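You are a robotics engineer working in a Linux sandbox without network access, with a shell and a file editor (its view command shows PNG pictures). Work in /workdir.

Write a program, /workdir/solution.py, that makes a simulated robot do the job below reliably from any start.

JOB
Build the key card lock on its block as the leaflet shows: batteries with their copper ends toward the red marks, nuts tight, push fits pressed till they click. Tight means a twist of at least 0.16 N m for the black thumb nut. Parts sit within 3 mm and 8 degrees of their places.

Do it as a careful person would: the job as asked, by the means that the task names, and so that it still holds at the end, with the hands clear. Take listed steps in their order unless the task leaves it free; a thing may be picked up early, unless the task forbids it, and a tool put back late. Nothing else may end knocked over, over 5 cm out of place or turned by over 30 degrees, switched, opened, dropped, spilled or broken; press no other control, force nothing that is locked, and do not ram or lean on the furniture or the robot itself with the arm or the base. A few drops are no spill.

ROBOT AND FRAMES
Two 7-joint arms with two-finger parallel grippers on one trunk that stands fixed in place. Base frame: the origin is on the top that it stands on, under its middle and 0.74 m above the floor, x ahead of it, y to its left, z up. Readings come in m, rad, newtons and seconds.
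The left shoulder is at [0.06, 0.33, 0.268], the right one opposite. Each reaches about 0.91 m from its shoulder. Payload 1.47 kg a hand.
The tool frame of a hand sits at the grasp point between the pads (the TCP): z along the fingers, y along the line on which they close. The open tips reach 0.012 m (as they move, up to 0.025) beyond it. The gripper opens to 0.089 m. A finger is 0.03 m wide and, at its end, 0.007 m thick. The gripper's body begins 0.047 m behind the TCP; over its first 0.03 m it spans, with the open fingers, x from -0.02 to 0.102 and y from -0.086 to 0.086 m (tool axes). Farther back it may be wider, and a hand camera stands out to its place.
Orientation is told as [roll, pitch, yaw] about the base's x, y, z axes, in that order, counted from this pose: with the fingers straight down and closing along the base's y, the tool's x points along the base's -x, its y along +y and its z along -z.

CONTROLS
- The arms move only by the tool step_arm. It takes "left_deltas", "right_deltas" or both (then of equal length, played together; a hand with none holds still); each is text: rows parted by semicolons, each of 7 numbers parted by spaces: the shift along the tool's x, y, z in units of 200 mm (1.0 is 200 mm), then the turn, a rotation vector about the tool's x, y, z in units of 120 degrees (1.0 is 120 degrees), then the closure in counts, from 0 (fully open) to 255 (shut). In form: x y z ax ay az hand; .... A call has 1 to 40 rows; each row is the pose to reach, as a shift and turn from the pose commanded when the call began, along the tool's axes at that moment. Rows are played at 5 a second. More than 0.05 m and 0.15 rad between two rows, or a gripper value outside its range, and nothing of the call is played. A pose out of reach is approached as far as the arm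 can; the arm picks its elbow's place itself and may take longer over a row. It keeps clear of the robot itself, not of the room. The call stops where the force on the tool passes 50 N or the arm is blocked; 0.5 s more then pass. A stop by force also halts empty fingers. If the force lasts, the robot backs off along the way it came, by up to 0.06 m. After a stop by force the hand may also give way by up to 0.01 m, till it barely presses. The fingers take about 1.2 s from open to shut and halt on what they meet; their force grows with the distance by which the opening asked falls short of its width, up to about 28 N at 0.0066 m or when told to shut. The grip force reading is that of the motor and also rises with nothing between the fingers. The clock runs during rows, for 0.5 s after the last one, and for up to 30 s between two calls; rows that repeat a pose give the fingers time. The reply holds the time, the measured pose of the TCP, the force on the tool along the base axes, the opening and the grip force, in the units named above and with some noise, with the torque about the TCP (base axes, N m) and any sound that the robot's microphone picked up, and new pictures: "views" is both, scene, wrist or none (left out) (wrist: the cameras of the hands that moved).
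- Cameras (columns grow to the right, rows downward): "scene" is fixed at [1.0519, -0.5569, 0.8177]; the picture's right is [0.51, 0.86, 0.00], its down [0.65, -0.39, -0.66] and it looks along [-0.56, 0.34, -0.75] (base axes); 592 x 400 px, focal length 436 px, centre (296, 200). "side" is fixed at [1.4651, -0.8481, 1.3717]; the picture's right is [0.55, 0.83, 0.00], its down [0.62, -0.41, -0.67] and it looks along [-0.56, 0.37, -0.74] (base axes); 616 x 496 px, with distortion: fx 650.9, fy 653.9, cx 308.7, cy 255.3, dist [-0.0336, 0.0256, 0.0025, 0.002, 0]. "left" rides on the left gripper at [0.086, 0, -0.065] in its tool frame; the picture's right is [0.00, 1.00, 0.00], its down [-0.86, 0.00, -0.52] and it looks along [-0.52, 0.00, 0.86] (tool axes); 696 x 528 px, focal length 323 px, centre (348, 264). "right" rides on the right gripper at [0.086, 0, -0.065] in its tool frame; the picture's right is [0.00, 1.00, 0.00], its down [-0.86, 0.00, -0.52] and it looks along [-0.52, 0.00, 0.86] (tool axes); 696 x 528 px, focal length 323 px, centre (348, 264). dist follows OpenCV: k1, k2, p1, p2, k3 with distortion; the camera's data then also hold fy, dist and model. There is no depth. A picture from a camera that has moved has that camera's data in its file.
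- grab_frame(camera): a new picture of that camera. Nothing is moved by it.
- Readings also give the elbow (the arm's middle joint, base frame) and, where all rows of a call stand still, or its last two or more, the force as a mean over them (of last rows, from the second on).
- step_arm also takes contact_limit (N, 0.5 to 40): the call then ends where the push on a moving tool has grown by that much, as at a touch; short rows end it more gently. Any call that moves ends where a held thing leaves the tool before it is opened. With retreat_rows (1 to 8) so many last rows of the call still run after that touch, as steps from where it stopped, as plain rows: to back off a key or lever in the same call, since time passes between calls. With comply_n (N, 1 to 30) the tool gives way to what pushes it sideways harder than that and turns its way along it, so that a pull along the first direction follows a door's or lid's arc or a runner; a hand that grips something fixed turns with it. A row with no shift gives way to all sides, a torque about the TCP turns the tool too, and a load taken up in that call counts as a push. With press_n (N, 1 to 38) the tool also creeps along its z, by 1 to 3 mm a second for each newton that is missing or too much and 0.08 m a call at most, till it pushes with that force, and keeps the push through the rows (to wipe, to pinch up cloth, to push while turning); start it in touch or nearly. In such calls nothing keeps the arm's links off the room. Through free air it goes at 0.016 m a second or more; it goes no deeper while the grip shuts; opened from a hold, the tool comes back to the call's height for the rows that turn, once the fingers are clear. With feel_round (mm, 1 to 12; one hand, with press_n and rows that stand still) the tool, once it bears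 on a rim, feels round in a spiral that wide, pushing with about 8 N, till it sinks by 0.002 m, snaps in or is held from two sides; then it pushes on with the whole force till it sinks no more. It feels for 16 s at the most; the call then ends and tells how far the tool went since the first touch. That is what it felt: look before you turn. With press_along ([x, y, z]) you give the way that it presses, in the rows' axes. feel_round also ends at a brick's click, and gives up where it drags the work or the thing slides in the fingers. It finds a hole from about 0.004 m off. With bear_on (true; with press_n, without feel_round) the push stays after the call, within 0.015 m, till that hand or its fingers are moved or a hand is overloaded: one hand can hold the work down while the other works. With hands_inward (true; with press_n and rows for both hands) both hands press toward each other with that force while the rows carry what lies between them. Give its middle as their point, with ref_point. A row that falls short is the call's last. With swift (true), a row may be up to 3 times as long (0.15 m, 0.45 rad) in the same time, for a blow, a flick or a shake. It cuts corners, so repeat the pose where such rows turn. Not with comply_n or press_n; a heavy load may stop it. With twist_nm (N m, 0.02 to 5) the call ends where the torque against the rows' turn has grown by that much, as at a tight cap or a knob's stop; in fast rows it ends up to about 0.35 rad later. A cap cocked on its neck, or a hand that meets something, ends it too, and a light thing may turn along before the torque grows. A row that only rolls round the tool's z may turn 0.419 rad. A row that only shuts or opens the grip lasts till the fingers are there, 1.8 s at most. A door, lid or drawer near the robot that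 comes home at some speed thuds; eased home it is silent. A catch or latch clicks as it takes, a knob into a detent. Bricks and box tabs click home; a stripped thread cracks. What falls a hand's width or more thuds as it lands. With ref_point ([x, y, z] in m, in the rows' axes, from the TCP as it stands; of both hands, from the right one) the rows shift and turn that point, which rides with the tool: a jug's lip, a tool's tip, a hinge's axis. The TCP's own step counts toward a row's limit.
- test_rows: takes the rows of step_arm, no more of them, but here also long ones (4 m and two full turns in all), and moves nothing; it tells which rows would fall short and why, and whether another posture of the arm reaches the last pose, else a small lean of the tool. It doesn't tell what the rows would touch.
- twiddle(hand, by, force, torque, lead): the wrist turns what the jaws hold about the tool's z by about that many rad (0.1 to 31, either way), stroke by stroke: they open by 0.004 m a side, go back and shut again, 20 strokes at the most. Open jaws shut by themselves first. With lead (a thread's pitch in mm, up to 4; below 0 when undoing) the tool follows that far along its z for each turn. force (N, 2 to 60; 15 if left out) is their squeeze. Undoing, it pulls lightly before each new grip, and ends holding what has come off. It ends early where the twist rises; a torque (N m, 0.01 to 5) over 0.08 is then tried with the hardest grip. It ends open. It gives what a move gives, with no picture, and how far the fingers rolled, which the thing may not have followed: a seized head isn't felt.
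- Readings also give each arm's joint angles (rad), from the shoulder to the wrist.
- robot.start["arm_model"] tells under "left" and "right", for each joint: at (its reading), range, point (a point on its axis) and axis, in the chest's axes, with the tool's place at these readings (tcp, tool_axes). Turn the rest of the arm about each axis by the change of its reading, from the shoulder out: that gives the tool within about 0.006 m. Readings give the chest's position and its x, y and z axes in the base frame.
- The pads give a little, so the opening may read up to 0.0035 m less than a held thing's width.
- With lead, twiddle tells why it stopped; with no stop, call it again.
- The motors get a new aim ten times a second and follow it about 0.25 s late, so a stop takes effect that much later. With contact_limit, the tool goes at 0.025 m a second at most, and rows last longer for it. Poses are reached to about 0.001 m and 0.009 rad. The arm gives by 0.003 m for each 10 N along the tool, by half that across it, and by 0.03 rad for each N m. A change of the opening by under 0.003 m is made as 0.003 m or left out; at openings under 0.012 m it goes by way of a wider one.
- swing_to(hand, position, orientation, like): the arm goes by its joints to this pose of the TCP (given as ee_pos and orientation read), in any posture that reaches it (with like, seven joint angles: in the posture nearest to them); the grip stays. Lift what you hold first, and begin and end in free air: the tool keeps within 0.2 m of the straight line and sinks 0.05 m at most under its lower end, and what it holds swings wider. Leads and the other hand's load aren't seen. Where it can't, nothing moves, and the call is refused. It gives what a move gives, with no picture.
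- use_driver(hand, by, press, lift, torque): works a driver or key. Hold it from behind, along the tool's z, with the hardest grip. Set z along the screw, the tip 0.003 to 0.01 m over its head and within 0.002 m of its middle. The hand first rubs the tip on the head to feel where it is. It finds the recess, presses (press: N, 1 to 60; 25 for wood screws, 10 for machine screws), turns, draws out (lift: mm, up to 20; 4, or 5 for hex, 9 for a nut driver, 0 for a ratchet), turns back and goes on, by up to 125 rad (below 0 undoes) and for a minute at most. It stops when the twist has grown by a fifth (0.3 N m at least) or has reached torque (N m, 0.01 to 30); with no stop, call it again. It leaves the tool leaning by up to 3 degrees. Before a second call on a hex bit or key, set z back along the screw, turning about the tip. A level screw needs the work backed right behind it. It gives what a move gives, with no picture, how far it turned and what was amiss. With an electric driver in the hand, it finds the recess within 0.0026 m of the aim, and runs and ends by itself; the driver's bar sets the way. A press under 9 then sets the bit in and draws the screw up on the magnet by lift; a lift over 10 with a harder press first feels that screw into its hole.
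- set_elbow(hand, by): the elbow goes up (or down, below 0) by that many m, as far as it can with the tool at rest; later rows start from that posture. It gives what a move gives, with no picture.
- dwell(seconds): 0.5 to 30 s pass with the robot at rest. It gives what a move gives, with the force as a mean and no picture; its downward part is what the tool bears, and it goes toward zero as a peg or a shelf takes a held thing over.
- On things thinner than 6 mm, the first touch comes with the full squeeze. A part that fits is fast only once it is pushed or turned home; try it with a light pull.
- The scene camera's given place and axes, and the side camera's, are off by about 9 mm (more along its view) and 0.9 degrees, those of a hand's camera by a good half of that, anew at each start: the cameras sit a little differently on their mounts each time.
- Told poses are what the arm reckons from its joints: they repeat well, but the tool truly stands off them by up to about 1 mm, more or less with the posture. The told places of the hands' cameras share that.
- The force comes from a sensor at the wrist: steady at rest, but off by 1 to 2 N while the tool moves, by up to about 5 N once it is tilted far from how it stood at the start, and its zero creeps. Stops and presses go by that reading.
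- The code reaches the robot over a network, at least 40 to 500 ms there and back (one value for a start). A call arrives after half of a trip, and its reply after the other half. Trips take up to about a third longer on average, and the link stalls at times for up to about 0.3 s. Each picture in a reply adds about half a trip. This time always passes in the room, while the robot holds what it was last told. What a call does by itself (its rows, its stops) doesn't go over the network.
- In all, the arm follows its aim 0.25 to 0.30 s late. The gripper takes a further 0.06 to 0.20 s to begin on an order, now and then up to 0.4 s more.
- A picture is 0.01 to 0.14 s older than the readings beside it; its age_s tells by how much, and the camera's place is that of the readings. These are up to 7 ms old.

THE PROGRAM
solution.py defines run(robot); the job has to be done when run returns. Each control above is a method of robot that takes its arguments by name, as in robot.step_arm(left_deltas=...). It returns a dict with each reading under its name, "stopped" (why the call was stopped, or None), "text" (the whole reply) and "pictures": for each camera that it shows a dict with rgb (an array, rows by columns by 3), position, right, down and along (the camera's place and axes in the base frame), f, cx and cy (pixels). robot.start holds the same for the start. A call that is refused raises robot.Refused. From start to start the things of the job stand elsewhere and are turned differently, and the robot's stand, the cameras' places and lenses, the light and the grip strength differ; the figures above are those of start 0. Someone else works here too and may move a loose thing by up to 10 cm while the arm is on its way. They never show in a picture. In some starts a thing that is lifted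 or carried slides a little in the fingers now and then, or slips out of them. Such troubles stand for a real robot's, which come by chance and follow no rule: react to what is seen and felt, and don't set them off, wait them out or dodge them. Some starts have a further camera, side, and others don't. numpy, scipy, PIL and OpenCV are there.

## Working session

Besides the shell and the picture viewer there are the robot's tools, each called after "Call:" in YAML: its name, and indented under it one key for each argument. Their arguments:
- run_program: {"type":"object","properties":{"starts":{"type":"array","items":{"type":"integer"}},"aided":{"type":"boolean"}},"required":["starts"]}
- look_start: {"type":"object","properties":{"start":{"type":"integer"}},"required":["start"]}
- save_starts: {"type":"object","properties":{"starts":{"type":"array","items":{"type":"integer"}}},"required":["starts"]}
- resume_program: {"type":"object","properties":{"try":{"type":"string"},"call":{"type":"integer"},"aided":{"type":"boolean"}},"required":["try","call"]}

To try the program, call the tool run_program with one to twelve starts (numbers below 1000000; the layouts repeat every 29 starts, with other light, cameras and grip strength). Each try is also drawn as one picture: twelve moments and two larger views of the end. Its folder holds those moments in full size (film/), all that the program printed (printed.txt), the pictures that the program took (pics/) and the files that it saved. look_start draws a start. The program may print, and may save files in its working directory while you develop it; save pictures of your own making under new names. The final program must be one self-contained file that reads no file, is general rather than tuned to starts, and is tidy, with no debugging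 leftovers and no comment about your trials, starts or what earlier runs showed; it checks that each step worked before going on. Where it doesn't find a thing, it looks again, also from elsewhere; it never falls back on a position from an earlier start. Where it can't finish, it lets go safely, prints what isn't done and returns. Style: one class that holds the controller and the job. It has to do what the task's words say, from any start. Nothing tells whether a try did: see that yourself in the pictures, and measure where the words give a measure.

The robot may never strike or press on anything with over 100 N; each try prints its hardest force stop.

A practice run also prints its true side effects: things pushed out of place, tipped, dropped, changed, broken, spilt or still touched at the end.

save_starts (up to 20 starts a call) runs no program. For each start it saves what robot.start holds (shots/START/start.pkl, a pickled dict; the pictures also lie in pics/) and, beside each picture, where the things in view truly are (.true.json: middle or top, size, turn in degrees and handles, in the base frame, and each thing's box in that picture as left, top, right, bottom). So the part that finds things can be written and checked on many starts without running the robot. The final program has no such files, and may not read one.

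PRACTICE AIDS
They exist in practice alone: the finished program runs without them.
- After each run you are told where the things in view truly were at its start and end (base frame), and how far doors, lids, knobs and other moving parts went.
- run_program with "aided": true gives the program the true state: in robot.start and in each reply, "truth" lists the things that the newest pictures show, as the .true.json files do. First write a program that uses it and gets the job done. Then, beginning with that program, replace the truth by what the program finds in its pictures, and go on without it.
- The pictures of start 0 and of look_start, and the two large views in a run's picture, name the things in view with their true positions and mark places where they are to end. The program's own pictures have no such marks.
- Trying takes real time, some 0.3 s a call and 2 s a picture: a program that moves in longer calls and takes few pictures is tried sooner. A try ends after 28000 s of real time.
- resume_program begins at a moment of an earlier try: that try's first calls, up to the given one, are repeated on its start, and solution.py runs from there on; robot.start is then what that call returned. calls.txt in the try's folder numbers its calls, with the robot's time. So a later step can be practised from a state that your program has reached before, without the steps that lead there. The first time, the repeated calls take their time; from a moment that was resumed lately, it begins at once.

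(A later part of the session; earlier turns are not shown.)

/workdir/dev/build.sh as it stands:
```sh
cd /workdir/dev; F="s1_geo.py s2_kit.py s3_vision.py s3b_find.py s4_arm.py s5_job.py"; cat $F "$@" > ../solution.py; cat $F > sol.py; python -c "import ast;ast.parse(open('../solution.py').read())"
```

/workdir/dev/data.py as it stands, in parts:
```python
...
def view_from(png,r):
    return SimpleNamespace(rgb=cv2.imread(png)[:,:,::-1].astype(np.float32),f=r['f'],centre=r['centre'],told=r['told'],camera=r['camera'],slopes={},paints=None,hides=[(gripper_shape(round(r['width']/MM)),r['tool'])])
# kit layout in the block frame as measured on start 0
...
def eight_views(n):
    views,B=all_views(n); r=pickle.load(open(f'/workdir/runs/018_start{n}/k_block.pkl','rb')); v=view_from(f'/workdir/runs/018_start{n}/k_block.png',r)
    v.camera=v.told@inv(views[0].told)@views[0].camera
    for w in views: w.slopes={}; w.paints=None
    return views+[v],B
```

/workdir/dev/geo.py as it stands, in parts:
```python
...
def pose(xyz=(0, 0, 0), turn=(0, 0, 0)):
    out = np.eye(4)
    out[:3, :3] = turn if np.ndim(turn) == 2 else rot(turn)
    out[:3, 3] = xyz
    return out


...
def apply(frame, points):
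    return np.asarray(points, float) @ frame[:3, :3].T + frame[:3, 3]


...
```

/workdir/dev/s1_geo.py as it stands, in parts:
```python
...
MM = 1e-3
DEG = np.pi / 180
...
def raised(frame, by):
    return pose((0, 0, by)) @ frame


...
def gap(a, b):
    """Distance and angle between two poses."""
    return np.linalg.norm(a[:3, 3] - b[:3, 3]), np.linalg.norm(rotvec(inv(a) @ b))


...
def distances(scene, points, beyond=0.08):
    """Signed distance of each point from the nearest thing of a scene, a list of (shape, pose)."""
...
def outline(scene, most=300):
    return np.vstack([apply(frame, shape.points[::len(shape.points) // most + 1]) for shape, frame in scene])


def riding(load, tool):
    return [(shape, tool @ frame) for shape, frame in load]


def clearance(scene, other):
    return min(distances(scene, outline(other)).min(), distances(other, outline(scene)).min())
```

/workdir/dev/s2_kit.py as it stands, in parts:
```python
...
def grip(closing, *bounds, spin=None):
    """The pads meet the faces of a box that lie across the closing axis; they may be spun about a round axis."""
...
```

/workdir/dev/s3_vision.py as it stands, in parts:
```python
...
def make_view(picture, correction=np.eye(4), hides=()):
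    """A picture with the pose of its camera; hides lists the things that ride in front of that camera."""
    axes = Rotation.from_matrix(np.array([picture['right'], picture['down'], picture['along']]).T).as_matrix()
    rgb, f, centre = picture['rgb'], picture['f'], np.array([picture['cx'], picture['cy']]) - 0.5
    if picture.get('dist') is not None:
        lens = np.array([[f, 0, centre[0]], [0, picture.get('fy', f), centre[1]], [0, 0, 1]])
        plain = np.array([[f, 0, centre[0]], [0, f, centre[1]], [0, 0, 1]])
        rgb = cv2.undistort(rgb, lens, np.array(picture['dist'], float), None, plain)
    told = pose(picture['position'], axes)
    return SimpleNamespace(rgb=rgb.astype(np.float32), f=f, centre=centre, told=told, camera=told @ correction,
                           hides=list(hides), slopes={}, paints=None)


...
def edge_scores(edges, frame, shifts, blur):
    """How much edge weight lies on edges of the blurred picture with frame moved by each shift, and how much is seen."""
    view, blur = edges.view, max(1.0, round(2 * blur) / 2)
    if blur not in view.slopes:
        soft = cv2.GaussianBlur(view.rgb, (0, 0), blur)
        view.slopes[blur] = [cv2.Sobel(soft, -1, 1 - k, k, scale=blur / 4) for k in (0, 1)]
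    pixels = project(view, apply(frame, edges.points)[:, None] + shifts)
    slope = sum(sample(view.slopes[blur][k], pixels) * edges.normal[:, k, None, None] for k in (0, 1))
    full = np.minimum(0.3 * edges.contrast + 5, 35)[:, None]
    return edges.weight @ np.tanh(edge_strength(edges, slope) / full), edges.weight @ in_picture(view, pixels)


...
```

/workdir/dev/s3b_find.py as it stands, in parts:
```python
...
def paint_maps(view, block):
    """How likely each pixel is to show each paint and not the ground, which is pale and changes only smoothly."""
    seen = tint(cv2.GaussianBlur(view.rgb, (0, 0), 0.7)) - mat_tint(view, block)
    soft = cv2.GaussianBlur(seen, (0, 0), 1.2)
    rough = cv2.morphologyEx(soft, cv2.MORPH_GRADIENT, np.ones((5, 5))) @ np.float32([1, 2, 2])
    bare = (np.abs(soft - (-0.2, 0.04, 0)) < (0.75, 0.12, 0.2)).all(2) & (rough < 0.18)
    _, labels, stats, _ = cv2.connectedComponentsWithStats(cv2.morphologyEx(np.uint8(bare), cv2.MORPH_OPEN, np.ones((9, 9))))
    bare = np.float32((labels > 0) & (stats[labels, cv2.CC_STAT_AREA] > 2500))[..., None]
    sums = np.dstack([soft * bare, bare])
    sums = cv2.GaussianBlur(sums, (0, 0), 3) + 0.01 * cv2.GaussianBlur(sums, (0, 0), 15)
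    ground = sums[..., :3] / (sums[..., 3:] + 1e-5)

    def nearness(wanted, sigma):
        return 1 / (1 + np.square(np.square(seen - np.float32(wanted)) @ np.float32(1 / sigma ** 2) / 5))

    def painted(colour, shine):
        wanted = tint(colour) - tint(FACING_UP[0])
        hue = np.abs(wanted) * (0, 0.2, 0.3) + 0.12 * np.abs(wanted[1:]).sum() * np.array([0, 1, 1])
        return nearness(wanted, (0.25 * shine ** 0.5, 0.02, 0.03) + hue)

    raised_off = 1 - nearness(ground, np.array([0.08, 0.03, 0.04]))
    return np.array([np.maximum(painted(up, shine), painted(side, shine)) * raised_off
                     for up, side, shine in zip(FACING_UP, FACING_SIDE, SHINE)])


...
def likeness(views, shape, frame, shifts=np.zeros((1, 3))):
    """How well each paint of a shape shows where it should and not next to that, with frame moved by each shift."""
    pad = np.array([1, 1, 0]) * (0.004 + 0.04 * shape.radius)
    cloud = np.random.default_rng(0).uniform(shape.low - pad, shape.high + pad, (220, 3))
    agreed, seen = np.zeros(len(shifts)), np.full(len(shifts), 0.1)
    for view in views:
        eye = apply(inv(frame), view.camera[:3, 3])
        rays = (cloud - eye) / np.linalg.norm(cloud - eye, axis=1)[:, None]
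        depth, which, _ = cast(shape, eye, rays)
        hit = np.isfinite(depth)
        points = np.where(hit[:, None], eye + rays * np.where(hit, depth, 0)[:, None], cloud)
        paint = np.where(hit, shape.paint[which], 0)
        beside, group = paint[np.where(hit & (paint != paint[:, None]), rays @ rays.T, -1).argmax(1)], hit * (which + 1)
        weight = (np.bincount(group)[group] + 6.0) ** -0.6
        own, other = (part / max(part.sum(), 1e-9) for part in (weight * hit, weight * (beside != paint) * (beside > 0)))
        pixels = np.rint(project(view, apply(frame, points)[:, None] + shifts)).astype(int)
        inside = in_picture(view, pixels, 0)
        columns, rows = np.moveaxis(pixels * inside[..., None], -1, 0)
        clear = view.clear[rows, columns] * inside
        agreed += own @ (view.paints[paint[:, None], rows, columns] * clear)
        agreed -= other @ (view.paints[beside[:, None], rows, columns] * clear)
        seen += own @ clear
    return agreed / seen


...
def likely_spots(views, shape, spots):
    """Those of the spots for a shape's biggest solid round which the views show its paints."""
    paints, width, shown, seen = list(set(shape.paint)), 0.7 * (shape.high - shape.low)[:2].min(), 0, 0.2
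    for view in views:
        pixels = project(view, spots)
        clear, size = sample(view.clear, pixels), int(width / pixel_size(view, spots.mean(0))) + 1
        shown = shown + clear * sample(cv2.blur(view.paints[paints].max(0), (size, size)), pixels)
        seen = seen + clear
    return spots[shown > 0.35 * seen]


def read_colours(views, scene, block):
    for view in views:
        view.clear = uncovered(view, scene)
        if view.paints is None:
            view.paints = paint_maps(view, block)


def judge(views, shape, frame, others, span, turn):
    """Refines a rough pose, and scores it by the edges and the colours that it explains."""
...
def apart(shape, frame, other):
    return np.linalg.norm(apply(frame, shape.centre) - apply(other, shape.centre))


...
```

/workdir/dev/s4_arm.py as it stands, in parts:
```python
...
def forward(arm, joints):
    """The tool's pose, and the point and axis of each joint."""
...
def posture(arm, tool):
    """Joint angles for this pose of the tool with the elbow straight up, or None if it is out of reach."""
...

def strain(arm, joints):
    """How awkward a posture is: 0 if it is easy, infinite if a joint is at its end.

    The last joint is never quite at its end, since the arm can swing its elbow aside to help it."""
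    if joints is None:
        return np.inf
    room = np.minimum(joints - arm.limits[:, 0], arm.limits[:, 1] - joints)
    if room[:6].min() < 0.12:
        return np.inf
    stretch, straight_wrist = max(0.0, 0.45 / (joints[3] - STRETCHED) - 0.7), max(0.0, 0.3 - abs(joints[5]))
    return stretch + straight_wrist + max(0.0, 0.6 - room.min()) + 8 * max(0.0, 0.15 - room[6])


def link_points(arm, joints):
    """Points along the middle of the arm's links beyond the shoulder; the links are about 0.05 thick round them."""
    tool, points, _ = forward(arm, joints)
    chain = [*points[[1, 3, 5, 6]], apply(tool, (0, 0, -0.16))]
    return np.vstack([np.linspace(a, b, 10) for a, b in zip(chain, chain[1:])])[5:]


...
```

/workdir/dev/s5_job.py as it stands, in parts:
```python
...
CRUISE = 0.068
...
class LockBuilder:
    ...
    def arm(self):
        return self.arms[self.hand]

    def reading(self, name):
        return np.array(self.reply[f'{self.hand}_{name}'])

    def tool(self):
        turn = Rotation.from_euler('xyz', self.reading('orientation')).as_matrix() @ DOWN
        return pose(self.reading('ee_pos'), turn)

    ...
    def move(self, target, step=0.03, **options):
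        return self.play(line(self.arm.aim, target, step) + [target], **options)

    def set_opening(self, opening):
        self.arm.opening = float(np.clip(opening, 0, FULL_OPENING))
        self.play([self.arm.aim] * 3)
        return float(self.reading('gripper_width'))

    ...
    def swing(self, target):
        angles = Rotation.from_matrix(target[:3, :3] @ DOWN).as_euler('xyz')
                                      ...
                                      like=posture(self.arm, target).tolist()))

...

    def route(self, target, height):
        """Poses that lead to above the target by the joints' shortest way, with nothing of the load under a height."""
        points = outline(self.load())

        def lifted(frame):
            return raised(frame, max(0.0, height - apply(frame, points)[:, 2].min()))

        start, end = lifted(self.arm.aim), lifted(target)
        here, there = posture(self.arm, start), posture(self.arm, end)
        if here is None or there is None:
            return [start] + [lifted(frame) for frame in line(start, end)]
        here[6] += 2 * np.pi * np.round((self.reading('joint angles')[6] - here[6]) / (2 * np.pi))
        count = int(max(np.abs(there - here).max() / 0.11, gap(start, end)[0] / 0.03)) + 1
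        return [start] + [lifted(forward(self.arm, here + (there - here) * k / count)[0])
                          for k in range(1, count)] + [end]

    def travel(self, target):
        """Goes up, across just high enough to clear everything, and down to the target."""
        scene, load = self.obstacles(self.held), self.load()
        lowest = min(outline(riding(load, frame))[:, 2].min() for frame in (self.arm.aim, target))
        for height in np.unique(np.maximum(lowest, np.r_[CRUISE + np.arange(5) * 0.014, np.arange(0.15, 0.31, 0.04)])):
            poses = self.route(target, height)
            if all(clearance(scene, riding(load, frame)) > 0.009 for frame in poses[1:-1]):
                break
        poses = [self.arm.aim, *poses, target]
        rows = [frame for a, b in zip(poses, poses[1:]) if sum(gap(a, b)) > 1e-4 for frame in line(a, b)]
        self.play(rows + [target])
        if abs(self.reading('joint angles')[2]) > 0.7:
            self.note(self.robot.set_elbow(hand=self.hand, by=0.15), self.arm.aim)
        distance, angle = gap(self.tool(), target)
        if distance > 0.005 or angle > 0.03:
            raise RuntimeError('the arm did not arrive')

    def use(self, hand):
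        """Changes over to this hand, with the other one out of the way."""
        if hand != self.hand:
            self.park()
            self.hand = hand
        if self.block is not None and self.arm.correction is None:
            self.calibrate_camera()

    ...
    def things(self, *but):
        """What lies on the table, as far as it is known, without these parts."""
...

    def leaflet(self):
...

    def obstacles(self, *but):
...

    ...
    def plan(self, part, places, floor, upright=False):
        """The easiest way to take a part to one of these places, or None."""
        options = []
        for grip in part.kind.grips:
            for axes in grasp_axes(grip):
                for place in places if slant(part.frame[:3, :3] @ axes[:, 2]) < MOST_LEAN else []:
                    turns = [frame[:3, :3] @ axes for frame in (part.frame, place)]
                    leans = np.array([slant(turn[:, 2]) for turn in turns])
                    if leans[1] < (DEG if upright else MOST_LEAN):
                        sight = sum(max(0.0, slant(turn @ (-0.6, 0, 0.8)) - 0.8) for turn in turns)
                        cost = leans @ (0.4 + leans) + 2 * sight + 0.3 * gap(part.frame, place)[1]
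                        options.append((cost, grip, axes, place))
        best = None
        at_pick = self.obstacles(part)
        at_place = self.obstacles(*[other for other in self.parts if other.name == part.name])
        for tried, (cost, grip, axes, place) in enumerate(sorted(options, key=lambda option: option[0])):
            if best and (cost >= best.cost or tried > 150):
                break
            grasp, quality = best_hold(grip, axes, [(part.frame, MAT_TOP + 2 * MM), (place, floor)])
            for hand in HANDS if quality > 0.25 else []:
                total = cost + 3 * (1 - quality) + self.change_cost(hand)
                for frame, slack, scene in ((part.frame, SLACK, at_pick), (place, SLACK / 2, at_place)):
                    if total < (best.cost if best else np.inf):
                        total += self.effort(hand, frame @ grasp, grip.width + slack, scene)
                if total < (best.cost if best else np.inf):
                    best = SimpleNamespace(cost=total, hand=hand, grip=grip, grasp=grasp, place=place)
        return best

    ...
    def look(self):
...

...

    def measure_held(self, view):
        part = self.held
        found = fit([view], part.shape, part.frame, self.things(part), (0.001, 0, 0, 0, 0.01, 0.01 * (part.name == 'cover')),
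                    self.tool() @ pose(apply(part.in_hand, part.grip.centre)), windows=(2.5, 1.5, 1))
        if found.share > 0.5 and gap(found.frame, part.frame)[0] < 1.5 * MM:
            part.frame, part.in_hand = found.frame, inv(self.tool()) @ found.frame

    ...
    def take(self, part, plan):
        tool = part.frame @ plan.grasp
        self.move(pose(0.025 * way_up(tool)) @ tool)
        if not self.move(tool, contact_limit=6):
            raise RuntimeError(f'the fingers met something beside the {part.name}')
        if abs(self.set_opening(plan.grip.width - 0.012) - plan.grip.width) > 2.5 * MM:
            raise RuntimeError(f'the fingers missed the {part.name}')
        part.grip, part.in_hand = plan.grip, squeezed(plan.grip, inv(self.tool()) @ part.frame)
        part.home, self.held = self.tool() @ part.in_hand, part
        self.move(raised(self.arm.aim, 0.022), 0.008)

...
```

View /tmp/m.png

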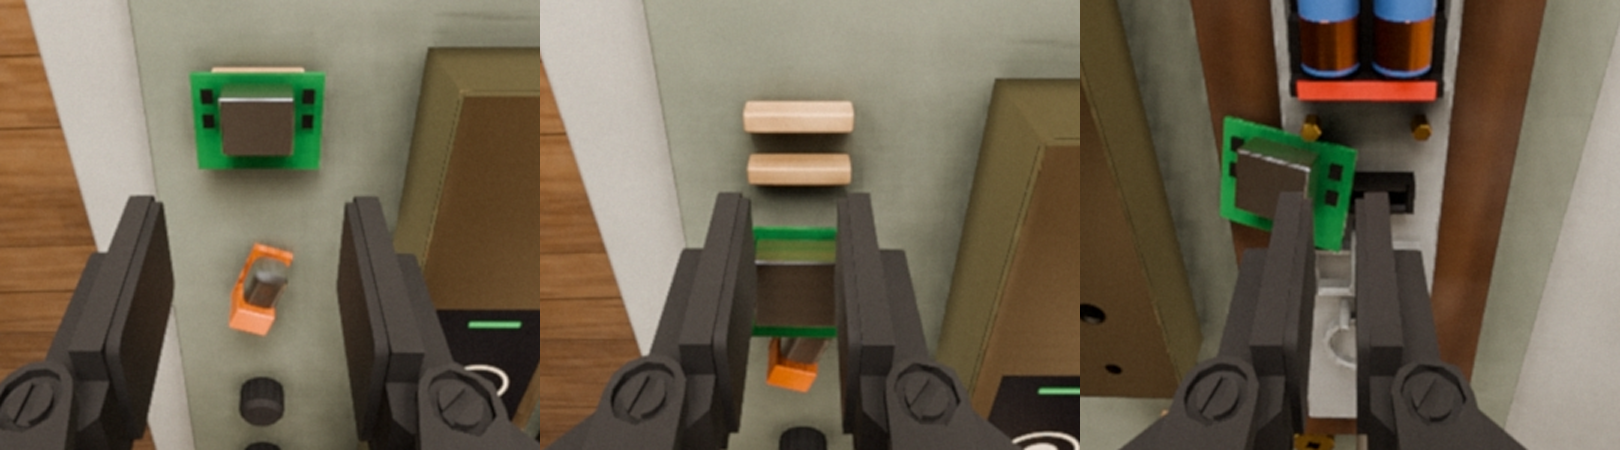

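```bash
cd /workdir/runs && head -8 020_start3/calls.txt; grep -A24 "^#### [1-4] " 020_start3/log.txt | grep -E "^####|joint angles|time_s|swing|posture" | cut -c1-330; cat 020_start3/printed.txt; cut -c1-240 020_start8/dev.txt | grep -v "^    found" | grep -n -E "PLAN|TROUBLE|elbow|out of reach|taken" | head -40
```

```text
1 1.2 s step_arm
2 5.0 s swing_to
3 6.2 s step_arm
4 9.4 s swing_to
5 9.5 s grab_frame
6 22.8 s step_arm
7 23.9 s set_elbow
8 23.9 s grab_frame
#### 1 step_arm {'left_deltas': '0.000000 0.000000 -0.132000 0.000000 0.000000 0.000000 0; 0.000000 0.000000 -0.264000 0.000000 0.000000 0.000000 0; 0.000000 0.000000 -0.264000 0.000000 0.000000 0.000000 0'}
time_s: 1.2
left_joint angles: [0.721, 0.052, 0.11, 1.543, -0.005, 1.546, -2.311]
right_joint angles: [-0.96, -0.572, 0.543, 2.213, 0.286, 1.438, 2.611]
#### 2 swing_to {'hand': 'left', 'position': [0.2, 0.68, 0.38], 'orientation': [0.0, 0.0, -1.5707963267948966], 'like': [-1.189964157048028, -0.3257844770862073, 0.0, 1.9345779426615803, -8.050915308328705e-05, 1.5327265208257386, 0.38071662012223895]}
time_s: 5.0
left_joint angles: [-1.185, -0.326, -0.003, 1.936, -0.002, 1.532, 0.384]
right_joint angles: [-0.96, -0.571, 0.543, 2.213, 0.284, 1.438, 2.611]
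#### 3 step_arm {'right_deltas': '0.000000 0.000000 -0.148750 0.000000 0.000000 0.000000 0; 0.000000 0.000000 -0.297500 0.000000 0.000000 0.000000 0; 0.000000 0.000000 -0.297500 0.000000 0.000000 0.000000 0'}
time_s: 6.2
left_joint angles: [-1.185, -0.326, -0.003, 1.934, -0.003, 1.536, 0.382]
right_joint angles: [-0.97, -0.539, 0.511, 2.026, 0.255, 1.595, 2.627]
#### 4 swing_to {'hand': 'right', 'position': [0.2, -0.68, 0.38], 'orientation': [0.0, 0.0, 1.5707963267948966], 'like': [-1.190283821677661, -0.3267112549370475, 0.0, 1.9352215895188638, -1.666573196157369e-05, 1.5331237987679136, 0.3805193669952467]}
time_s: 9.4
left_joint angles: [-1.183, -0.326, -0.003, 1.934, -0.003, 1.536, 0.382]
right_joint angles: [-1.169, -0.325, -0.019, 1.936, -0.003, 1.532, 0.382]
#### 5 grab_frame {'camera': 'scene'}
#### 6 step_arm .017662 0.153588 -0.226405 0; -2.830290 -1.731647 0.233661 0.023534 0.156267 -0.231711 0; -2.926578 -1.707230 0.241999 0.029413 0.158941 -0.237011 0; -3.021989 -1.675022 0.250582 0.035694 0.161167 -0.242326 0; -3.117399 -1.642815 0.259165 0.041981 0.163387 -0.247634 0; -3.117399 -1.642815 0.259165 0.041981 0.1633
time_s: 22.8
Looking again, since the arm did not arrive.
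Giving up, since the arm did not arrive. Not done: battery, reader, motor, follower, spindle, cover, nut, nut, turn, lever
1:    [7 set_elbow] right hand out of reach, approached as far as the arm can: row 1
2:    elbow [ 0.13  0.48  0.81  1.24 -0.57  1.83  2.42] -> [ 0.21  0.45  0.67  1.25 -0.51  1.8   2.38]
3:    [12 set_elbow] right hand out of reach, approached as far as the arm can: row 1
4:    elbow [-0.51 -0.11  1.07  2.46  0.15  0.73  0.77] -> [-0.51 -0.11  1.07  2.46  0.15  0.73  0.77]
5:    [15 set_elbow] right hand out of reach, approached as far as the arm can: row 1
6:    elbow [-0.23  0.88  0.94  1.42 -0.72  1.2  -0.46] -> [ 0.11  0.68  0.39  1.46 -0.27  1.06 -0.69]
7:    [18 set_elbow] right hand out of reach, approached as far as the arm can: row 1
8:    elbow [-0.21 -0.08  0.76  2.46  0.08  0.73 -2.32] -> [-0.21 -0.07  0.76  2.46  0.08  0.73 -2.32]
18:    elbow [-0.52 -1.45  0.98  2.54  0.64  1.76  1.47] -> [-0.02 -0.9   0.76  2.6   0.26  1.46  1.98]
19:    [25 set_elbow] right hand out of reach, approached as far as the arm can: row 1
20:    elbow [-0.46 -0.36  1.    2.27  0.    1.24  2.06] -> [-0.28 -0.29  0.86  2.27 -0.08  1.24  2.14]
21:    [28 set_elbow] right hand out of reach, approached as far as the arm can: row 1
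22:    elbow [-0.21  0.39  0.86  1.71 -0.57  1.44  2.37] -> [-0.05  0.33  0.65  1.72 -0.49  1.4   2.31]
23:    [33 set_elbow] right hand out of reach, approached as far as the arm can: row 1
24:    elbow [-0.18  0.83  0.75  1.16 -0.74  1.06  0.59] -> [-0.02  0.74  0.45  1.18 -0.48  0.98  0.49]
27:PLAN holder right cost 1.35 lean 8/8 x-axis [ 0.99 -0.   -0.13] tip [-0.52  0.    7.03] 0.1 s at 82 s
30:    taken w 38.7 27.9 q [-0.17 -0.53  0.45  3.01  0.31  0.78 -0.25]
46:PLAN battery right cost 2.03 lean 0/0 x-axis [ 1. -0.  0.] tip [ 0.  -0.   2.5] 0.3 s at 147 s
49:    taken w 13.7 28.0 q [ 0.31 -0.3   0.37  2.9   0.23  0.53 -2.81]
51:    [64 set_elbow] right hand out of reach, approached as far as the arm can: row 1
52:    elbow [-0.43  0.03  0.95  2.4  -0.04  0.73  0.41] -> [-0.43  0.03  0.95  2.4  -0.04  0.73  0.41]
67:PLAN battery right cost 1.09 lean 0/0 x-axis [ 1. -0.  0.] tip [ 0.  -0.   2.5] 0.2 s at 188 s
70:    taken w 13.7 27.3 q [-0.16 -0.46  0.75  2.95  0.55  0.61 -0.06]
72:    [86 set_elbow] right hand out of reach, approached as far as the arm can: row 1
73:    elbow [-0.4   0.27  0.89  2.2  -0.3   0.8   0.55] -> [-0.01  0.19  0.49  2.21 -0.13  0.78  0.43]
88:PLAN battery left cost 2.57 lean 0/0 x-axis [1. 0. 0.] tip [ 0.   -0.    2.75] 0.3 s at 219 s
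89:    [101 step_arm] left hand out of reach, approached as far as the arm can: row 24 (row 24: joint 7 at its end (1 is at the shoulder); short by 0.023 m and 0.035 rad)
90:    [102 set_elbow] left hand out of reach, approached as far as the arm can: row 1
91:    elbow [-1.93 -1.35  1.05  1.11  1.59  2.13  3.06] -> [-1.91 -1.32  1.09  1.11  1.54  2.1   3.06]
92:TROUBLE the arm did not arrive at call 102 tool (49.62 83.95 284.46 | 24.16 178.28 -0.19) q [-1.91 -1.32  1.09  1.11  1.54  2.1   3.06]
93:    [106 step_arm] left hand out of reach, approached as far as the arm can: row 1 (row 1: joint 7 at its end (1 is at the shoulder); short by 0.005 m and 0.0 rad)
94:    [109 set_elbow] left hand out of reach, approached as far as the arm can: row 1
95:    elbow [-1.99 -1.56  1.25  0.93  1.76  1.84 -2.86] -> [-2.34 -0.93  2.87  1.    0.23  1.24 -2.54]
96:    [112 set_elbow] left hand out of reach, approached as far as the arm can: row 1
97:    elbow [-1.51 -0.61  2.29  1.77  0.54  1.   -0.97] -> [-1.79 -0.49  2.63  1.78  0.29  0.94 -0.81]
98:    [115 set_elbow] left hand out of reach, approached as far as the arm can: row 1
99:    elbow [-2.14 -1.03  2.44  0.97  0.61  1.33  0.45] -> [-2.35 -0.93  2.88  0.99  0.22  1.24  0.6 ]
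100:    [118 set_elbow] left hand out of reach, approached as far as the arm can: row 1
101:    elbow [-1.53 -0.6   2.31  1.77  0.52  1.    2.19] -> [-1.79 -0.49  2.63  1.78  0.29  0.94  2.33]
111:    [121 set_elbow] left hand out of reach, approached as far as the arm can: row 1
```

```bash
cd /workdir/runs && grep -h "HELD" 020_start*/dev.txt 019_start*/dev.txt | awk '{print}' | cut -c1-100 | head -60; grep -h "loose moved" 020_start*/dev.txt 019*/dev.txt| cut -c1-80
```

```text
    HELD take holder off by [0.8 0.4 0. ] yaw 0 tilt 0
    HELD line_up holder off by [ 0.5 -0.5 -0.5] yaw 0 tilt 0
    HELD take battery off by [-0.3 -0.5 -0.3] yaw 0 tilt 14
    HELD line_up battery off by [ 0.1  0.5 -0.1] yaw 0 tilt 14
    HELD take battery off by [1.5 0.2 0.7] yaw -1 tilt 15
    HELD line_up battery off by [ 1.4 -0.2 -0.3] yaw 0 tilt 15
    HELD take battery off by [ 0.1 -0.   0.1] yaw 0 tilt 15
    HELD line_up battery off by [-0.2  0.3 -0.5] yaw -0 tilt 15
    HELD take battery off by [ 1.1  0.2 -0.5] yaw 1 tilt 13
    HELD line_up battery off by [ 0.5 -0.4 -0.1] yaw 0 tilt 13
    HELD take reader off by [-27.3  -0.2   4. ] yaw -1 tilt 13
    HELD take holder off by [ 0.8 -0.   0. ] yaw -1 tilt 0
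    HELD line_up holder off by [ 0.4  0.7 -0.1] yaw -0 tilt 0
    HELD take battery off by [ 0.2 -0.5 -0.3] yaw -0 tilt 15
    HELD line_up battery off by [0.6 0.8 0.3] yaw 0 tilt 15
    HELD take battery off by [ 0.6 -0.1  0.3] yaw 0 tilt 13
    HELD line_up battery off by [-0.2 -0.2 -0.3] yaw 0 tilt 14
    HELD take battery off by [-0.1  0.6  0.2] yaw -0 tilt 15
    HELD line_up battery off by [ 0.6 -0.  -0.4] yaw -0 tilt 15
    HELD take holder off by [ 0.2  0.5 -0.4] yaw 0 tilt 0
    HELD line_up holder off by [ 0.1 -0.4 -0.6] yaw 0 tilt 0
    HELD take battery off by [-0.1  0.   0.4] yaw 0 tilt 12
    HELD line_up battery off by [ 0.2 -0.1 -0.6] yaw 0 tilt 12
    HELD take battery off by [ 0.2 -0.4 -0.5] yaw 0 tilt 15
    HELD line_up battery off by [-0.2 -0.   0.1] yaw 0 tilt 15
    HELD take battery off by [ 1.  -0.4  0.1] yaw 0 tilt 15
    HELD line_up battery off by [ 0.4  0.1 -0.1] yaw -0 tilt 15
    HELD take holder off by [ 0.9 -0.9  0.1] yaw -0 tilt 0
    HELD line_up holder off by [ 2.  -1.4 -0.3] yaw -0 tilt 0
    HELD take holder off by [ 0.  -0.7  0.3] yaw -0 tilt 0
    HELD line_up holder off by [-0.3  0.7  0.3] yaw 0 tilt 0
    HELD take holder off by [ 1.2 -0.9 -0.3] yaw 0 tilt 0
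    HELD line_up holder off by [ 0.2 -0.4  0.4] yaw 0 tilt 0
    loose moved (0.70 0.20 0.00 | 0.00 0.00 -0.10) True
    loose moved (0.61 -0.07 0.00 | 0.00 0.00 0.01) True
    loose moved (0.61 -0.37 0.00 | 0.00 0.00 -0.08) True
    loose moved (-0.83 -0.26 0.00 | 0.00 0.00 0.42) True
    loose moved (-0.44 0.34 0.00 | 0.00 0.00 0.11) True
    loose moved (-0.04 -0.32 0.00 | 0.00 0.00 -0.02) True
    loose moved (-0.24 -0.17 0.00 | 0.00 0.00 -0.01) True
    loose moved (-0.72 0.15 0.00 | 0.00 0.00 0.04) True
    loose moved (0.02 -0.45 0.00 | 0.00 0.00 0.08) True
    loose moved (-0.27 -0.34 0.00 | 0.00 0.00 0.37) True
    loose moved (-0.10 -0.34 0.00 | 0.00 0.00 -0.00) True
    loose moved (-0.48 0.84 0.00 | 0.00 0.00 -0.21) True
    loose moved (-0.68 -0.47 0.00 | 0.00 0.00 0.02) True
    loose moved (-0.66 -0.57 0.00 | 0.00 0.00 -0.13) True
    loose moved (0.85 -0.12 0.00 | 0.00 0.00 0.03) True
    loose moved (-0.55 0.36 0.00 | 0.00 0.00 -0.08) True
    loose moved (-0.74 0.15 0.00 | 0.00 0.00 -0.17) True
```

```bash
cd /workdir && cat dev/t_plan.py; grep -h "taken\|PLAN" runs/017_start0/dev.txt | cut -c1-150; cat /tmp/t3.py | head -30
```

```text
import sys,os,json,glob,pickle,time
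sys.path.insert(0,'/workdir/dev'); os.chdir('/tmp')
exec(open('/workdir/dev/sol.py').read()+open('/workdir/dev/xdev.py').read())
LOG=sys.stdout
def offline(n):
    st=pickle.load(open(f'/workdir/shots/{n}/start.pkl','rb'))
    T=json.load(open(f'/workdir/shots/0/pics/000_scene.true.json'))['things']
    B0=true_frame(T[0],BLOCK)
    b=[t for f in glob.glob(f'/workdir/shots/{n}/pics/000_*.true.json') for t in json.load(open(f))['things'] if t['name']=='lock test block'][0]
    st['truth']=T
    d=Dev(SimpleNamespace(start=st,Refused=Exception)); d.from_truth()
    M=true_frame(b,BLOCK)@inv(B0); d.block=M@d.block
    for p in d.parts: p.frame=M@p.frame
    d.rests=[(a,M@f) for a,f in d.rests]
    d.hand=min(HANDS, key=lambda h: np.linalg.norm(d.block[:3, 3] - d.arms[h].points[0])); d.arm.correction=np.eye(4)
    return d
if __name__=='__main__':
  for n in map(int,sys.argv[1:]):
    d=offline(n); print('== start',n)
    for name,kind in KINDS.items():
        for seat in kind.seats:
            loose=[p for p in d.parts if p.name==name and p.seat is None]
            part=min(loose,key=lambda part: gap(part.frame,d.block@seat)[0]); c=part.shape.centre
            places=[d.block@seat@pose(c,t)@pose(-c) for t in kind.alike]
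            p=d.plan(part,places,(d.block@seat)[2,3]+kind.floor,upright=name=='nut')
            if p: d.hand=p.hand; d.arm.correction=np.eye(4)
            part.frame=d.block@seat; part.seat=seat
PLAN holder right cost 0.75 lean 0/0 x-axis [ 1.  0. -0.] tip [-0.    0.    5.25] 0.0 s at 29 s
    taken w 39.2 27.6 q [-0.49 -0.46  0.77  2.94  0.56  0.62 -0.46]
PLAN battery right cost 1.83 lean 0/0 x-axis [ 1. -0. -0.] tip [ 0.   -0.    3.75] 0.2 s at 62 s
    taken w 13.6 28.1 q [-1.21  0.85  1.66  2.65 -1.1   0.99 -1.96]
PLAN battery right cost 0.94 lean 0/0 x-axis [ 1.  0. -0.] tip [ 0.   -0.    3.75] 0.2 s at 99 s
    taken w 13.6 28.0 q [-0.54 -0.29  1.    2.78  0.46  0.57 -0.1 ]
PLAN battery right cost 0.93 lean 0/0 x-axis [1. 0. 0.] tip [ 0.   -0.    3.75] 0.2 s at 126 s
    taken w 13.6 28.0 q [-0.   -0.54  0.85  2.96  0.67  0.67  0.07]
PLAN battery right cost 3.57 lean 7/7 x-axis [0.99 0.   0.13] tip [ 0.2  -0.    5.51] 0.2 s at 154 s
    taken w 13.6 27.6 q [ 0.19 -0.4   0.29  2.94  0.23  0.73 -3.02]
PLAN reader right cost 0.02 lean 0/0 x-axis [ 1.  0. -0.] tip [ 3.   0.  13.1] 0.0 s at 191 s
    taken w 22.0 27.4 q [-0.33  0.11  0.37  2.44 -0.07  0.61 -0.06]
PLAN motor right cost 0.56 lean 0/0 x-axis [ 1.  0. -0.] tip [-0.    0.    6.25] 0.0 s at 234 s
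    taken w 32.0 27.2 q [-0.41  0.36  0.47  2.14 -0.25  0.69 -1.16]
PLAN follower right cost 2.06 lean 30/30 x-axis [0.87 0.   0.5 ] tip [12.39  0.   12.04] 0.1 s at 268 s
    taken w 26.0 28.3 q [ 0.35  1.16  0.    0.88 -0.42  0.69  0.83]
PLAN spindle right cost 1.11 lean 23/23 x-axis [ 0.92 -0.    0.38] tip [ 9.47  0.   33.83] 0.1 s at 288 s
    taken w 8.0 28.2 q [ 0.08  1.12  0.25  0.87 -0.32  0.78  0.18]
PLAN cover right cost 0.00 lean 0/0 x-axis [ 1. -0. -0.] tip [-0.  0. 11.] 0.0 s at 309 s
    taken w 58.0 27.8 q [-0.05  0.5   0.29  1.9  -0.2   0.77  0.2 ]
PLAN nut right cost 0.20 lean 0/0 x-axis [-0.26 -0.97 -0.  ] tip [0.   0.   3.25] 0.2 s at 331 s
    taken w 21.6 28.0 q [ 0.1   0.56 -0.03  1.77  0.02  0.81  1.65]
PLAN nut right cost 0.21 lean 0/0 x-axis [-0.5  -0.87 -0.  ] tip [0.   0.   3.25] 0.2 s at 519 s
    taken w 22.0 28.0 q [ 0.17  0.77 -0.13  1.44  0.11  0.95  1.97]
PLAN turn right cost 0.80 lean 7/7 x-axis [ 0.99 -0.    0.13] tip [ 0.72  0.   12.55] 0.1 s at 698 s
    taken w 8.0 28.1 q [-0.06  0.93  0.19  1.16 -0.08  0.95 -0.61]
PLAN lever right cost 3.55 lean 45/45 x-axis [0. 1. 0.] tip [  6.36 -27.    26.64] 0.4 s at 724 s
    taken w 17.2 27.5 q [ 0.17  1.34  0.19  0.7  -0.55  0.35 -1.12]
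exec(open('/workdir/dev/data.py').read())
for n in list(range(29))[int(sys.argv[1])::2]:
    if n==15: continue
    st=pickle.load(open(f'/workdir/shots/{n}/start.pkl','rb'))
    b=[t for f in glob.glob(f'/workdir/shots/{n}/pics/000_*.true.json') for t in json.load(open(f))['things'] if t['name']=='lock test block'][0]
    B=true_frame(b,BLOCK); out=f'{n:2d}'
    for cam in ('scene','side'):
        if cam not in st['pictures']: continue
        t=time.time(); v=make_view(st['pictures'][cam]); read_colours([v],[],None)
        r=search([v],BLOCK,pose((0,0,MAT_TOP)),(np.eye(4),(0.1,0.95),(-0.8,0.8)),[],4)
        out+=f' | {cam} {time.time()-t:.0f}s '+' '.join('%.2f/%.2f(%.0f,%.0f)'%(x.share,x.score,gap(x.frame,B)[0]/MM,gap(x.frame,B)[1]/DEG) for x in r[:3])
    print(out,flush=True)
```

```bash
cd /workdir/dev
python - <<'EOF'
import re
def sub(f,a,b,n=1):
    s=open(f).read(); assert s.count(a)>=1,(f,a); s=s.replace(a,b) if n==0 else s.replace(a,b,n); open(f,'w').write(s)
sub('s3_vision.py',"hides=list(hides), slopes={}, paints=None)","hides=list(hides), blur=None, paints=None)")
sub('s3_vision.py',"""    if blur not in view.slopes:
        soft = cv2.GaussianBlur(view.rgb, (0, 0), blur)
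        view.slopes[blur] = [cv2.Sobel(soft, -1, 1 - k, k, scale=blur / 4) for k in (0, 1)]
""","""    if blur != view.blur:
        soft = cv2.GaussianBlur(view.rgb, (0, 0), blur)
        view.blur, view.slopes = blur, [cv2.Sobel(soft, -1, 1 - k, k, scale=blur / 4) for k in (0, 1)]
""")
sub('s3_vision.py',"view.slopes[blur][k]","view.slopes[k]")
sub('s3b_find.py',"""    return np.array([np.maximum(painted(up, shine), painted(side, shine)) * raised_off
""","""    return np.array([np.uint8(255 * np.maximum(painted(up, shine), painted(side, shine)) * raised_off)
""")
sub('s3b_find.py',"    return agreed / seen\n","    return agreed / seen / 255\n")
sub('s3b_find.py',"return spots[shown > 0.35 * seen]","return spots[shown > 90 * seen]")
sub('s3b_find.py','"""How likely each pixel is to show each paint and not the ground, which is pale and changes only smoothly."""','"""How likely (0 to 255) each pixel is to show each paint and not the ground, which is pale and smooth."""')
sub('data.py',"slopes={},paints=None","blur=None,paints=None")
sub('data.py',"w.slopes={}","w.blur=None")
s=open('s5_job.py').read()
a=s.index("    def route(self, target, height):"); b=s.index("    def use(self, hand):")
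s=s[:a]+'''    def route(self, target, height):
        """Stops on the way to above the target at which nothing of the load is under this height.

        A swing arches upward, so a held part, which should not fall far if it slips, gets more stops."""
        points = outline(self.load())

        def lifted(frame):
            return within_reach(self.arm, raised(frame, max(0.0, height - apply(frame, points)[:, 2].min())))

        start, end = lifted(self.arm.aim), lifted(target)
        count = 1 + int(gap(start, end)[0] / 0.25) * bool(self.held)
        middle = np.linspace(self.posture_now(start), posture(self.arm, end), count + 1)[1:-1]
        return [start] + [lifted(forward(self.arm, joints)[0]) for joints in middle] + [end]

    def posture_now(self, tool):
        """The joint angles that a short move from here to this pose would leave."""
        joints = posture(self.arm, tool)
        joints[6] += 2 * np.pi * np.round((self.reading('joint angles')[6] - joints[6]) / (2 * np.pi))
        return joints

    def room_on(self, stops):
        """The least room that the arm and its load have as they swing from stop to stop."""
        scene, load = self.obstacles(self.held), self.load()
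        postures = [self.posture_now(stops[0])] + [posture(self.arm, stop) for stop in stops[1:]]
        way = [joints for a, b in zip(postures, postures[1:]) for joints in np.linspace(a, b, int(np.abs(b - a).max() / 0.07) + 2)]
        return min(min(clearance(scene, riding(load, forward(self.arm, joints)[0])),
                       distances(self.leaflet(), link_points(self.arm, joints)).min() - 0.04) for joints in way)

    def travel(self, target):
        """Goes up, swings across just high enough to clear everything, and comes down to the target."""
        lowest = min(outline(riding(self.load(), frame))[:, 2].min() for frame in (self.arm.aim, target))
        best = -np.inf, None
        for height in np.unique(np.maximum(lowest, CRUISE + np.r_[0:0.07:0.014, 0.08:0.25:0.04])):
            stops = self.route(target, height)
            room = self.room_on(stops)
            best = (room, stops) if room > best[0] + MM else best
            if room > 0.009:
                break
        first, *stops = best[1]
        self.move(first)
        for stop in stops:
            self.swing(stop)
        self.move(target)
        distance, angle = gap(self.tool(), target)
        if distance > 0.005 or angle > 0.03:
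            raise RuntimeError('the arm did not arrive')

'''+s[b:]
s=s.replace("tried > 150","tried > 500")
s=s.replace("""        if abs(self.set_opening(plan.grip.width - 0.012)""","""        if not self.still_there(part):
            raise RuntimeError(f'the {part.name} has been moved')
        if abs(self.set_opening(plan.grip.width - 0.012)""")
s=s.replace("""    def measure_held(self, view):""","""    def still_there(self, part):
        view, others = self.look(), self.things(part)
        read_colours([view], others, self.block)
        match = judge([view], part.shape, part.frame, others, 0.004, 6 * DEG)
        return match.score > 0.55 and apart(part.shape, match.frame, part.frame) < 0.003

    def measure_held(self, view):""")
open('s5_job.py','w').write(s)
sub('s4_arm.py',"def strain(arm, joints):",'''def within_reach(arm, tool):
    """This pose, drawn toward the shoulder as far as it has to be."""
    for share in np.arange(0, 0.5, 0.015):
        nearer = pose(share * (arm.points[0] - tool[:3, 3]) * (1, 1, 0)) @ tool
        if posture(arm, nearer) is not None:
            return nearer
    raise RuntimeError('a place is out of reach')


def strain(arm, joints):''')
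EOF
sh build.sh; cd ..; (python dev/t_plan.py 0 1 2 3 4 5 6 7 8 9 10 11 12 13 > /tmp/p1.txt &  python dev/t_plan.py 14 16 17 18 19 20 21 22 23 24 25 26 27 28 > /tmp/p2.txt; wait); cat /tmp/p1.txt /tmp/p2.txt | awk '/^==/{printf "\n%s:", $3} /^PLAN/{printf " %s%s:%s/%s", substr($2,1,3), toupper(substr($3,1,1)), $5, $7}'
```

```text
0: holR:0.75/0/0 batR:1.88/0/0 batR:0.91/0/0 batR:0.94/0/0 batR:2.44/8/8 reaR:0.01/0/0 motR:0.59/0/0 folR:2.05/30/30 spiR:1.11/23/23 covR:0.00/0/0 nutR:0.14/0/0 nutR:0.14/0/0 turR:0.80/7/7 levR:3.54/45/45
1: holR:1.34/8/8 batR:1.95/0/0 batR:1.07/0/0 batL:2.48/0/0 batL:1.46/0/0 reaR:1.09/0/0 motR:0.59/0/0 folR:1.41/23/23 spiR:0.46/15/15 covR:0.00/0/0 nutR:0.14/0/0 nutR:0.14/0/0 turR:0.23/0/0 levR:1.24/30/30
2: holR:1.31/8/8 batR:1.94/0/0 batR:1.06/0/0 batL:2.48/0/0 batL:2.14/7/7 reaR:1.05/0/0 motR:0.59/0/0 folR:1.41/23/23 spiR:0.52/15/15 covR:0.00/0/0 nutR:0.14/0/0 nutR:0.14/0/0 turR:0.23/0/0 levR:1.42/30/30
3: holR:1.24/8/8 batR:1.93/0/0 batR:1.00/0/0 batR:1.50/8/8 batL:3.46/0/0 reaR:1.01/0/0 motR:0.59/0/0 folR:1.58/23/23 spiR:0.81/23/23 covR:0.00/0/0 nutR:0.14/0/0 nutR:0.14/0/0 turR:0.29/0/0 levR:2.65/45/45
4: holR:1.25/8/8 batR:1.86/0/0 batR:0.98/0/0 batR:1.46/8/8 batR:3.43/15/15 reaR:0.01/0/0 motR:0.59/0/0 folR:1.65/23/23 spiR:0.81/23/23 covR:0.00/0/0 nutR:0.14/0/0 nutR:0.14/0/0 turR:0.34/0/0 levR:2.91/45/45
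5: holR:2.55/15/15 batR:2.06/0/0 batR:1.48/8/8 batL:2.48/0/0 batL:1.80/0/0 reaR:1.18/0/0 motR:0.59/0/0 folR:1.16/7/7 spiR:0.24/7/7 covR:0.00/0/0 nutR:0.23/0/0 nutR:0.14/0/0 turR:0.23/0/0 levR:1.13/30/30
6: holR:2.55/15/15 batR:2.50/8/8 batR:1.49/8/8 batL:2.48/0/0 batL:2.13/7/7 reaR:1.18/0/0 motR:0.59/0/0 folR:1.08/7/7 spiR:0.24/7/7 covR:0.00/0/0 nutR:0.25/0/0 nutR:0.14/0/0 turR:0.23/0/0 levR:1.11/31/31
7: holR:2.55/15/15 batR:2.05/0/0 batR:1.47/8/8 batL:3.00/7/7 batL:3.53/15/15 reaR:1.19/0/0 motR:0.59/0/0 folR:1.17/15/15 spiR:0.24/7/7 covR:0.00/0/0 nutR:0.22/0/0 nutR:0.14/0/0 turR:0.23/0/0 levR:1.12/30/30
8: holR:1.35/8/8 batR:1.95/0/0 batR:1.08/0/0 batL:2.48/0/0 batL:1.46/0/0 reaR:1.10/0/0 motR:0.59/0/0 folR:1.39/15/15 spiR:0.46/15/15 covR:0.00/0/0 nutR:0.14/0/0 nutR:0.14/0/0 turR:0.23/0/0 levR:1.19/30/30
9: holR:2.33/0/0 batR:1.59/0/0 batR:0.65/0/0 batR:0.48/0/0 batR:1.46/0/0 reaR:1.05/7/7 motL:1.92/7/7 folL:0.75/0/0 spiL:0.00/0/0 covL:0.00/0/0 nutL:0.20/0/0 nutL:0.15/0/0 turL:0.27/0/0 levL:0.00/0/0
10: holR:2.55/15/15 batR:2.07/0/0 batR:1.48/8/8 batL:2.48/0/0 batL:1.99/7/7 reaR:1.19/0/0 motR:0.59/0/0 folR:1.12/7/7 spiR:0.24/7/7 covR:0.00/0/0 nutR:0.23/0/0 nutR:0.14/0/0 turR:0.23/0/0 levR:1.13/31/31
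11: holL:2.35/0/0 batL:1.59/0/0 batL:0.65/0/0 batL:0.48/0/0 batL:1.59/0/0 reaR:1.19/0/0 motR:0.59/0/0 folR:1.17/15/15 spiR:0.24/7/7 covR:0.00/0/0 nutR:0.22/0/0 nutR:0.14/0/0 turR:0.23/0/0 levR:1.12/30/30
12: holR:2.51/15/15 batR:2.03/0/0 batR:1.44/8/8 batL:2.48/0/0 batL:1.88/0/0 reaR:1.14/0/0 motR:0.59/0/0 folR:1.17/15/15 spiR:0.31/7/7 covR:0.00/0/0 nutR:0.20/0/0 nutR:0.14/0/0 turR:0.23/0/0 levR:1.10/31/31
13: holR:1.34/8/8 batR:2.00/0/0 batR:1.11/0/0 batL:2.48/0/0 batL:1.64/0/0 reaR:1.08/0/0 motR:0.59/0/0 folR:1.26/15/15 spiR:0.46/15/15 covR:0.00/0/0 nutR:0.17/0/0 nutR:0.14/0/0 turR:0.23/0/0 levR:1.15/31/31
14: holL:2.44/0/0 batL:1.59/0/0 batL:0.65/0/0 batL:0.48/0/0 batL:1.59/0/0 reaR:1.15/0/0 motR:0.59/0/0 folR:1.17/15/15 spiR:0.31/7/7 covR:0.00/0/0 nutR:0.19/0/0 nutR:0.14/0/0 turR:0.23/0/0 levR:1.11/31/31
16: holR:2.50/15/15 batR:2.03/0/0 batR:1.44/8/8 batL:2.48/0/0 batL:1.59/0/0 reaR:1.13/0/0 motR:0.59/0/0 folR:1.17/15/15 spiR:0.35/7/7 covR:0.00/0/0 nutR:0.20/0/0 nutR:0.14/0/0 turR:0.23/0/0 levR:1.08/31/31
17: holR:1.33/8/8 batR:1.89/0/0 batR:1.03/0/0 batR:1.48/8/8 batR:3.26/15/15 reaR:0.09/0/0 motR:0.59/0/0 folR:1.41/23/23 spiR:0.48/15/15 covR:0.00/0/0 nutR:0.14/0/0 nutR:0.14/0/0 turR:0.23/0/0 levR:1.37/30/30
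18: holR:0.80/0/0 batR:1.87/0/0 batR:0.96/0/0 batR:1.45/8/8 batR:2.47/7/7 reaR:0.01/0/0 motR:0.59/0/0 folR:1.82/30/30 spiR:0.83/23/23 covR:0.00/0/0 nutR:0.14/0/0 nutR:0.14/0/0 turR:0.56/0/0 levR:3.02/45/45
19: holR:0.77/0/0 batR:1.92/0/0 batR:0.94/0/0 batR:1.44/8/8 batR:2.79/7/7 reaR:0.01/0/0 motR:0.59/0/0 folR:1.88/30/30 spiR:0.93/23/23 covR:0.00/0/0 nutR:0.14/0/0 nutR:0.14/0/0 turR:0.80/7/7 levR:2.87/45/45
20: holR:0.33/0/0 batR:1.59/0/0 batR:0.65/0/0 batR:0.48/0/0 batR:1.46/0/0 reaR:0.01/0/0 motR:0.59/0/0 folR:0.75/0/0 spiR:0.00/0/0 covR:0.00/0/0 nutR:0.14/0/0 nutR:0.14/0/0 turR:0.23/0/0 levR:0.00/0/0
21: holR:1.28/8/8 batR:1.94/0/0 batR:1.04/0/0 batL:2.48/0/0 batL:1.46/0/0 reaR:1.01/0/0 motR:0.59/0/0 folR:1.41/23/23 spiR:0.65/15/15 covR:0.00/0/0 nutR:0.14/0/0 nutR:0.14/0/0 turR:0.23/0/0 levR:1.73/30/30
22: holL:1.68/15/15 batL:3.01/8/8 batL:1.05/7/7 batL:3.28/22/22 batL:4.93/23/23 reaL:0.01/0/0 motL:0.59/0/0 folL:1.73/8/8 spiL:0.66/8/8 covL:0.00/0/0 nutL:0.14/0/0 nutL:0.14/0/0 turL:0.52/0/0 levL:1.00/21/21
23: holR:0.80/0/0 batR:1.86/0/0 batR:0.95/0/0 batR:1.44/8/8 batR:2.46/7/7 reaR:0.01/0/0 motR:0.59/0/0 folR:1.82/30/30 spiR:0.83/23/23 covR:0.00/0/0 nutR:0.14/0/0 nutR:0.14/0/0 turR:0.60/0/0 levR:3.03/45/45
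24: holR:1.26/8/8 batR:1.95/0/0 batR:1.03/0/0 batL:2.48/0/0 batL:1.82/0/0 reaR:1.01/0/0 motR:0.59/0/0 folR:1.44/23/23 spiR:0.78/15/15 covR:0.00/0/0 nutR:0.14/0/0 nutR:0.14/0/0 turR:0.23/0/0 levR:2.21/31/31
25: holL:2.33/0/0 batL:1.59/0/0 batL:0.65/0/0 batL:0.48/0/0 batL:1.46/0/0 reaR:1.17/0/0 motR:0.59/0/0 folR:1.28/15/15 spiR:0.37/7/7 covR:0.00/0/0 nutR:0.14/0/0 nutR:0.14/0/0 turR:0.23/0/0 levR:1.04/30/30
26: holR:0.78/0/0 batR:1.87/0/0 batR:0.93/0/0 batR:1.42/8/8 batR:2.45/7/7 reaR:0.01/0/0 motR:0.59/0/0 folR:1.89/30/30 spiR:0.91/23/23 covR:0.00/0/0 nutR:0.14/0/0 nutR:0.14/0/0 turR:0.80/7/7 levR:3.13/45/45
27: holR:0.77/0/0 batR:1.93/0/0 batR:0.95/0/0 batR:1.45/8/8 batR:2.80/7/7 reaR:0.01/0/0 motR:0.59/0/0 folR:1.86/30/30 spiR:0.91/23/23 covR:0.00/0/0 nutR:0.14/0/0 nutR:0.14/0/0 turR:0.80/7/7 levR:3.14/45/45
28: holL:2.33/0/0 batL:1.59/0/0 batL:0.65/0/0 batL:0.48/0/0 batL:1.46/0/0 reaR:1.17/0/0 motR:0.59/0/0 folR:1.17/15/15 spiR:0.27/7/7 covR:0.00/0/0 nutR:0.17/0/0 nutR:0.14/0/0 turR:0.23/0/0 levR:1.10/30/30
```

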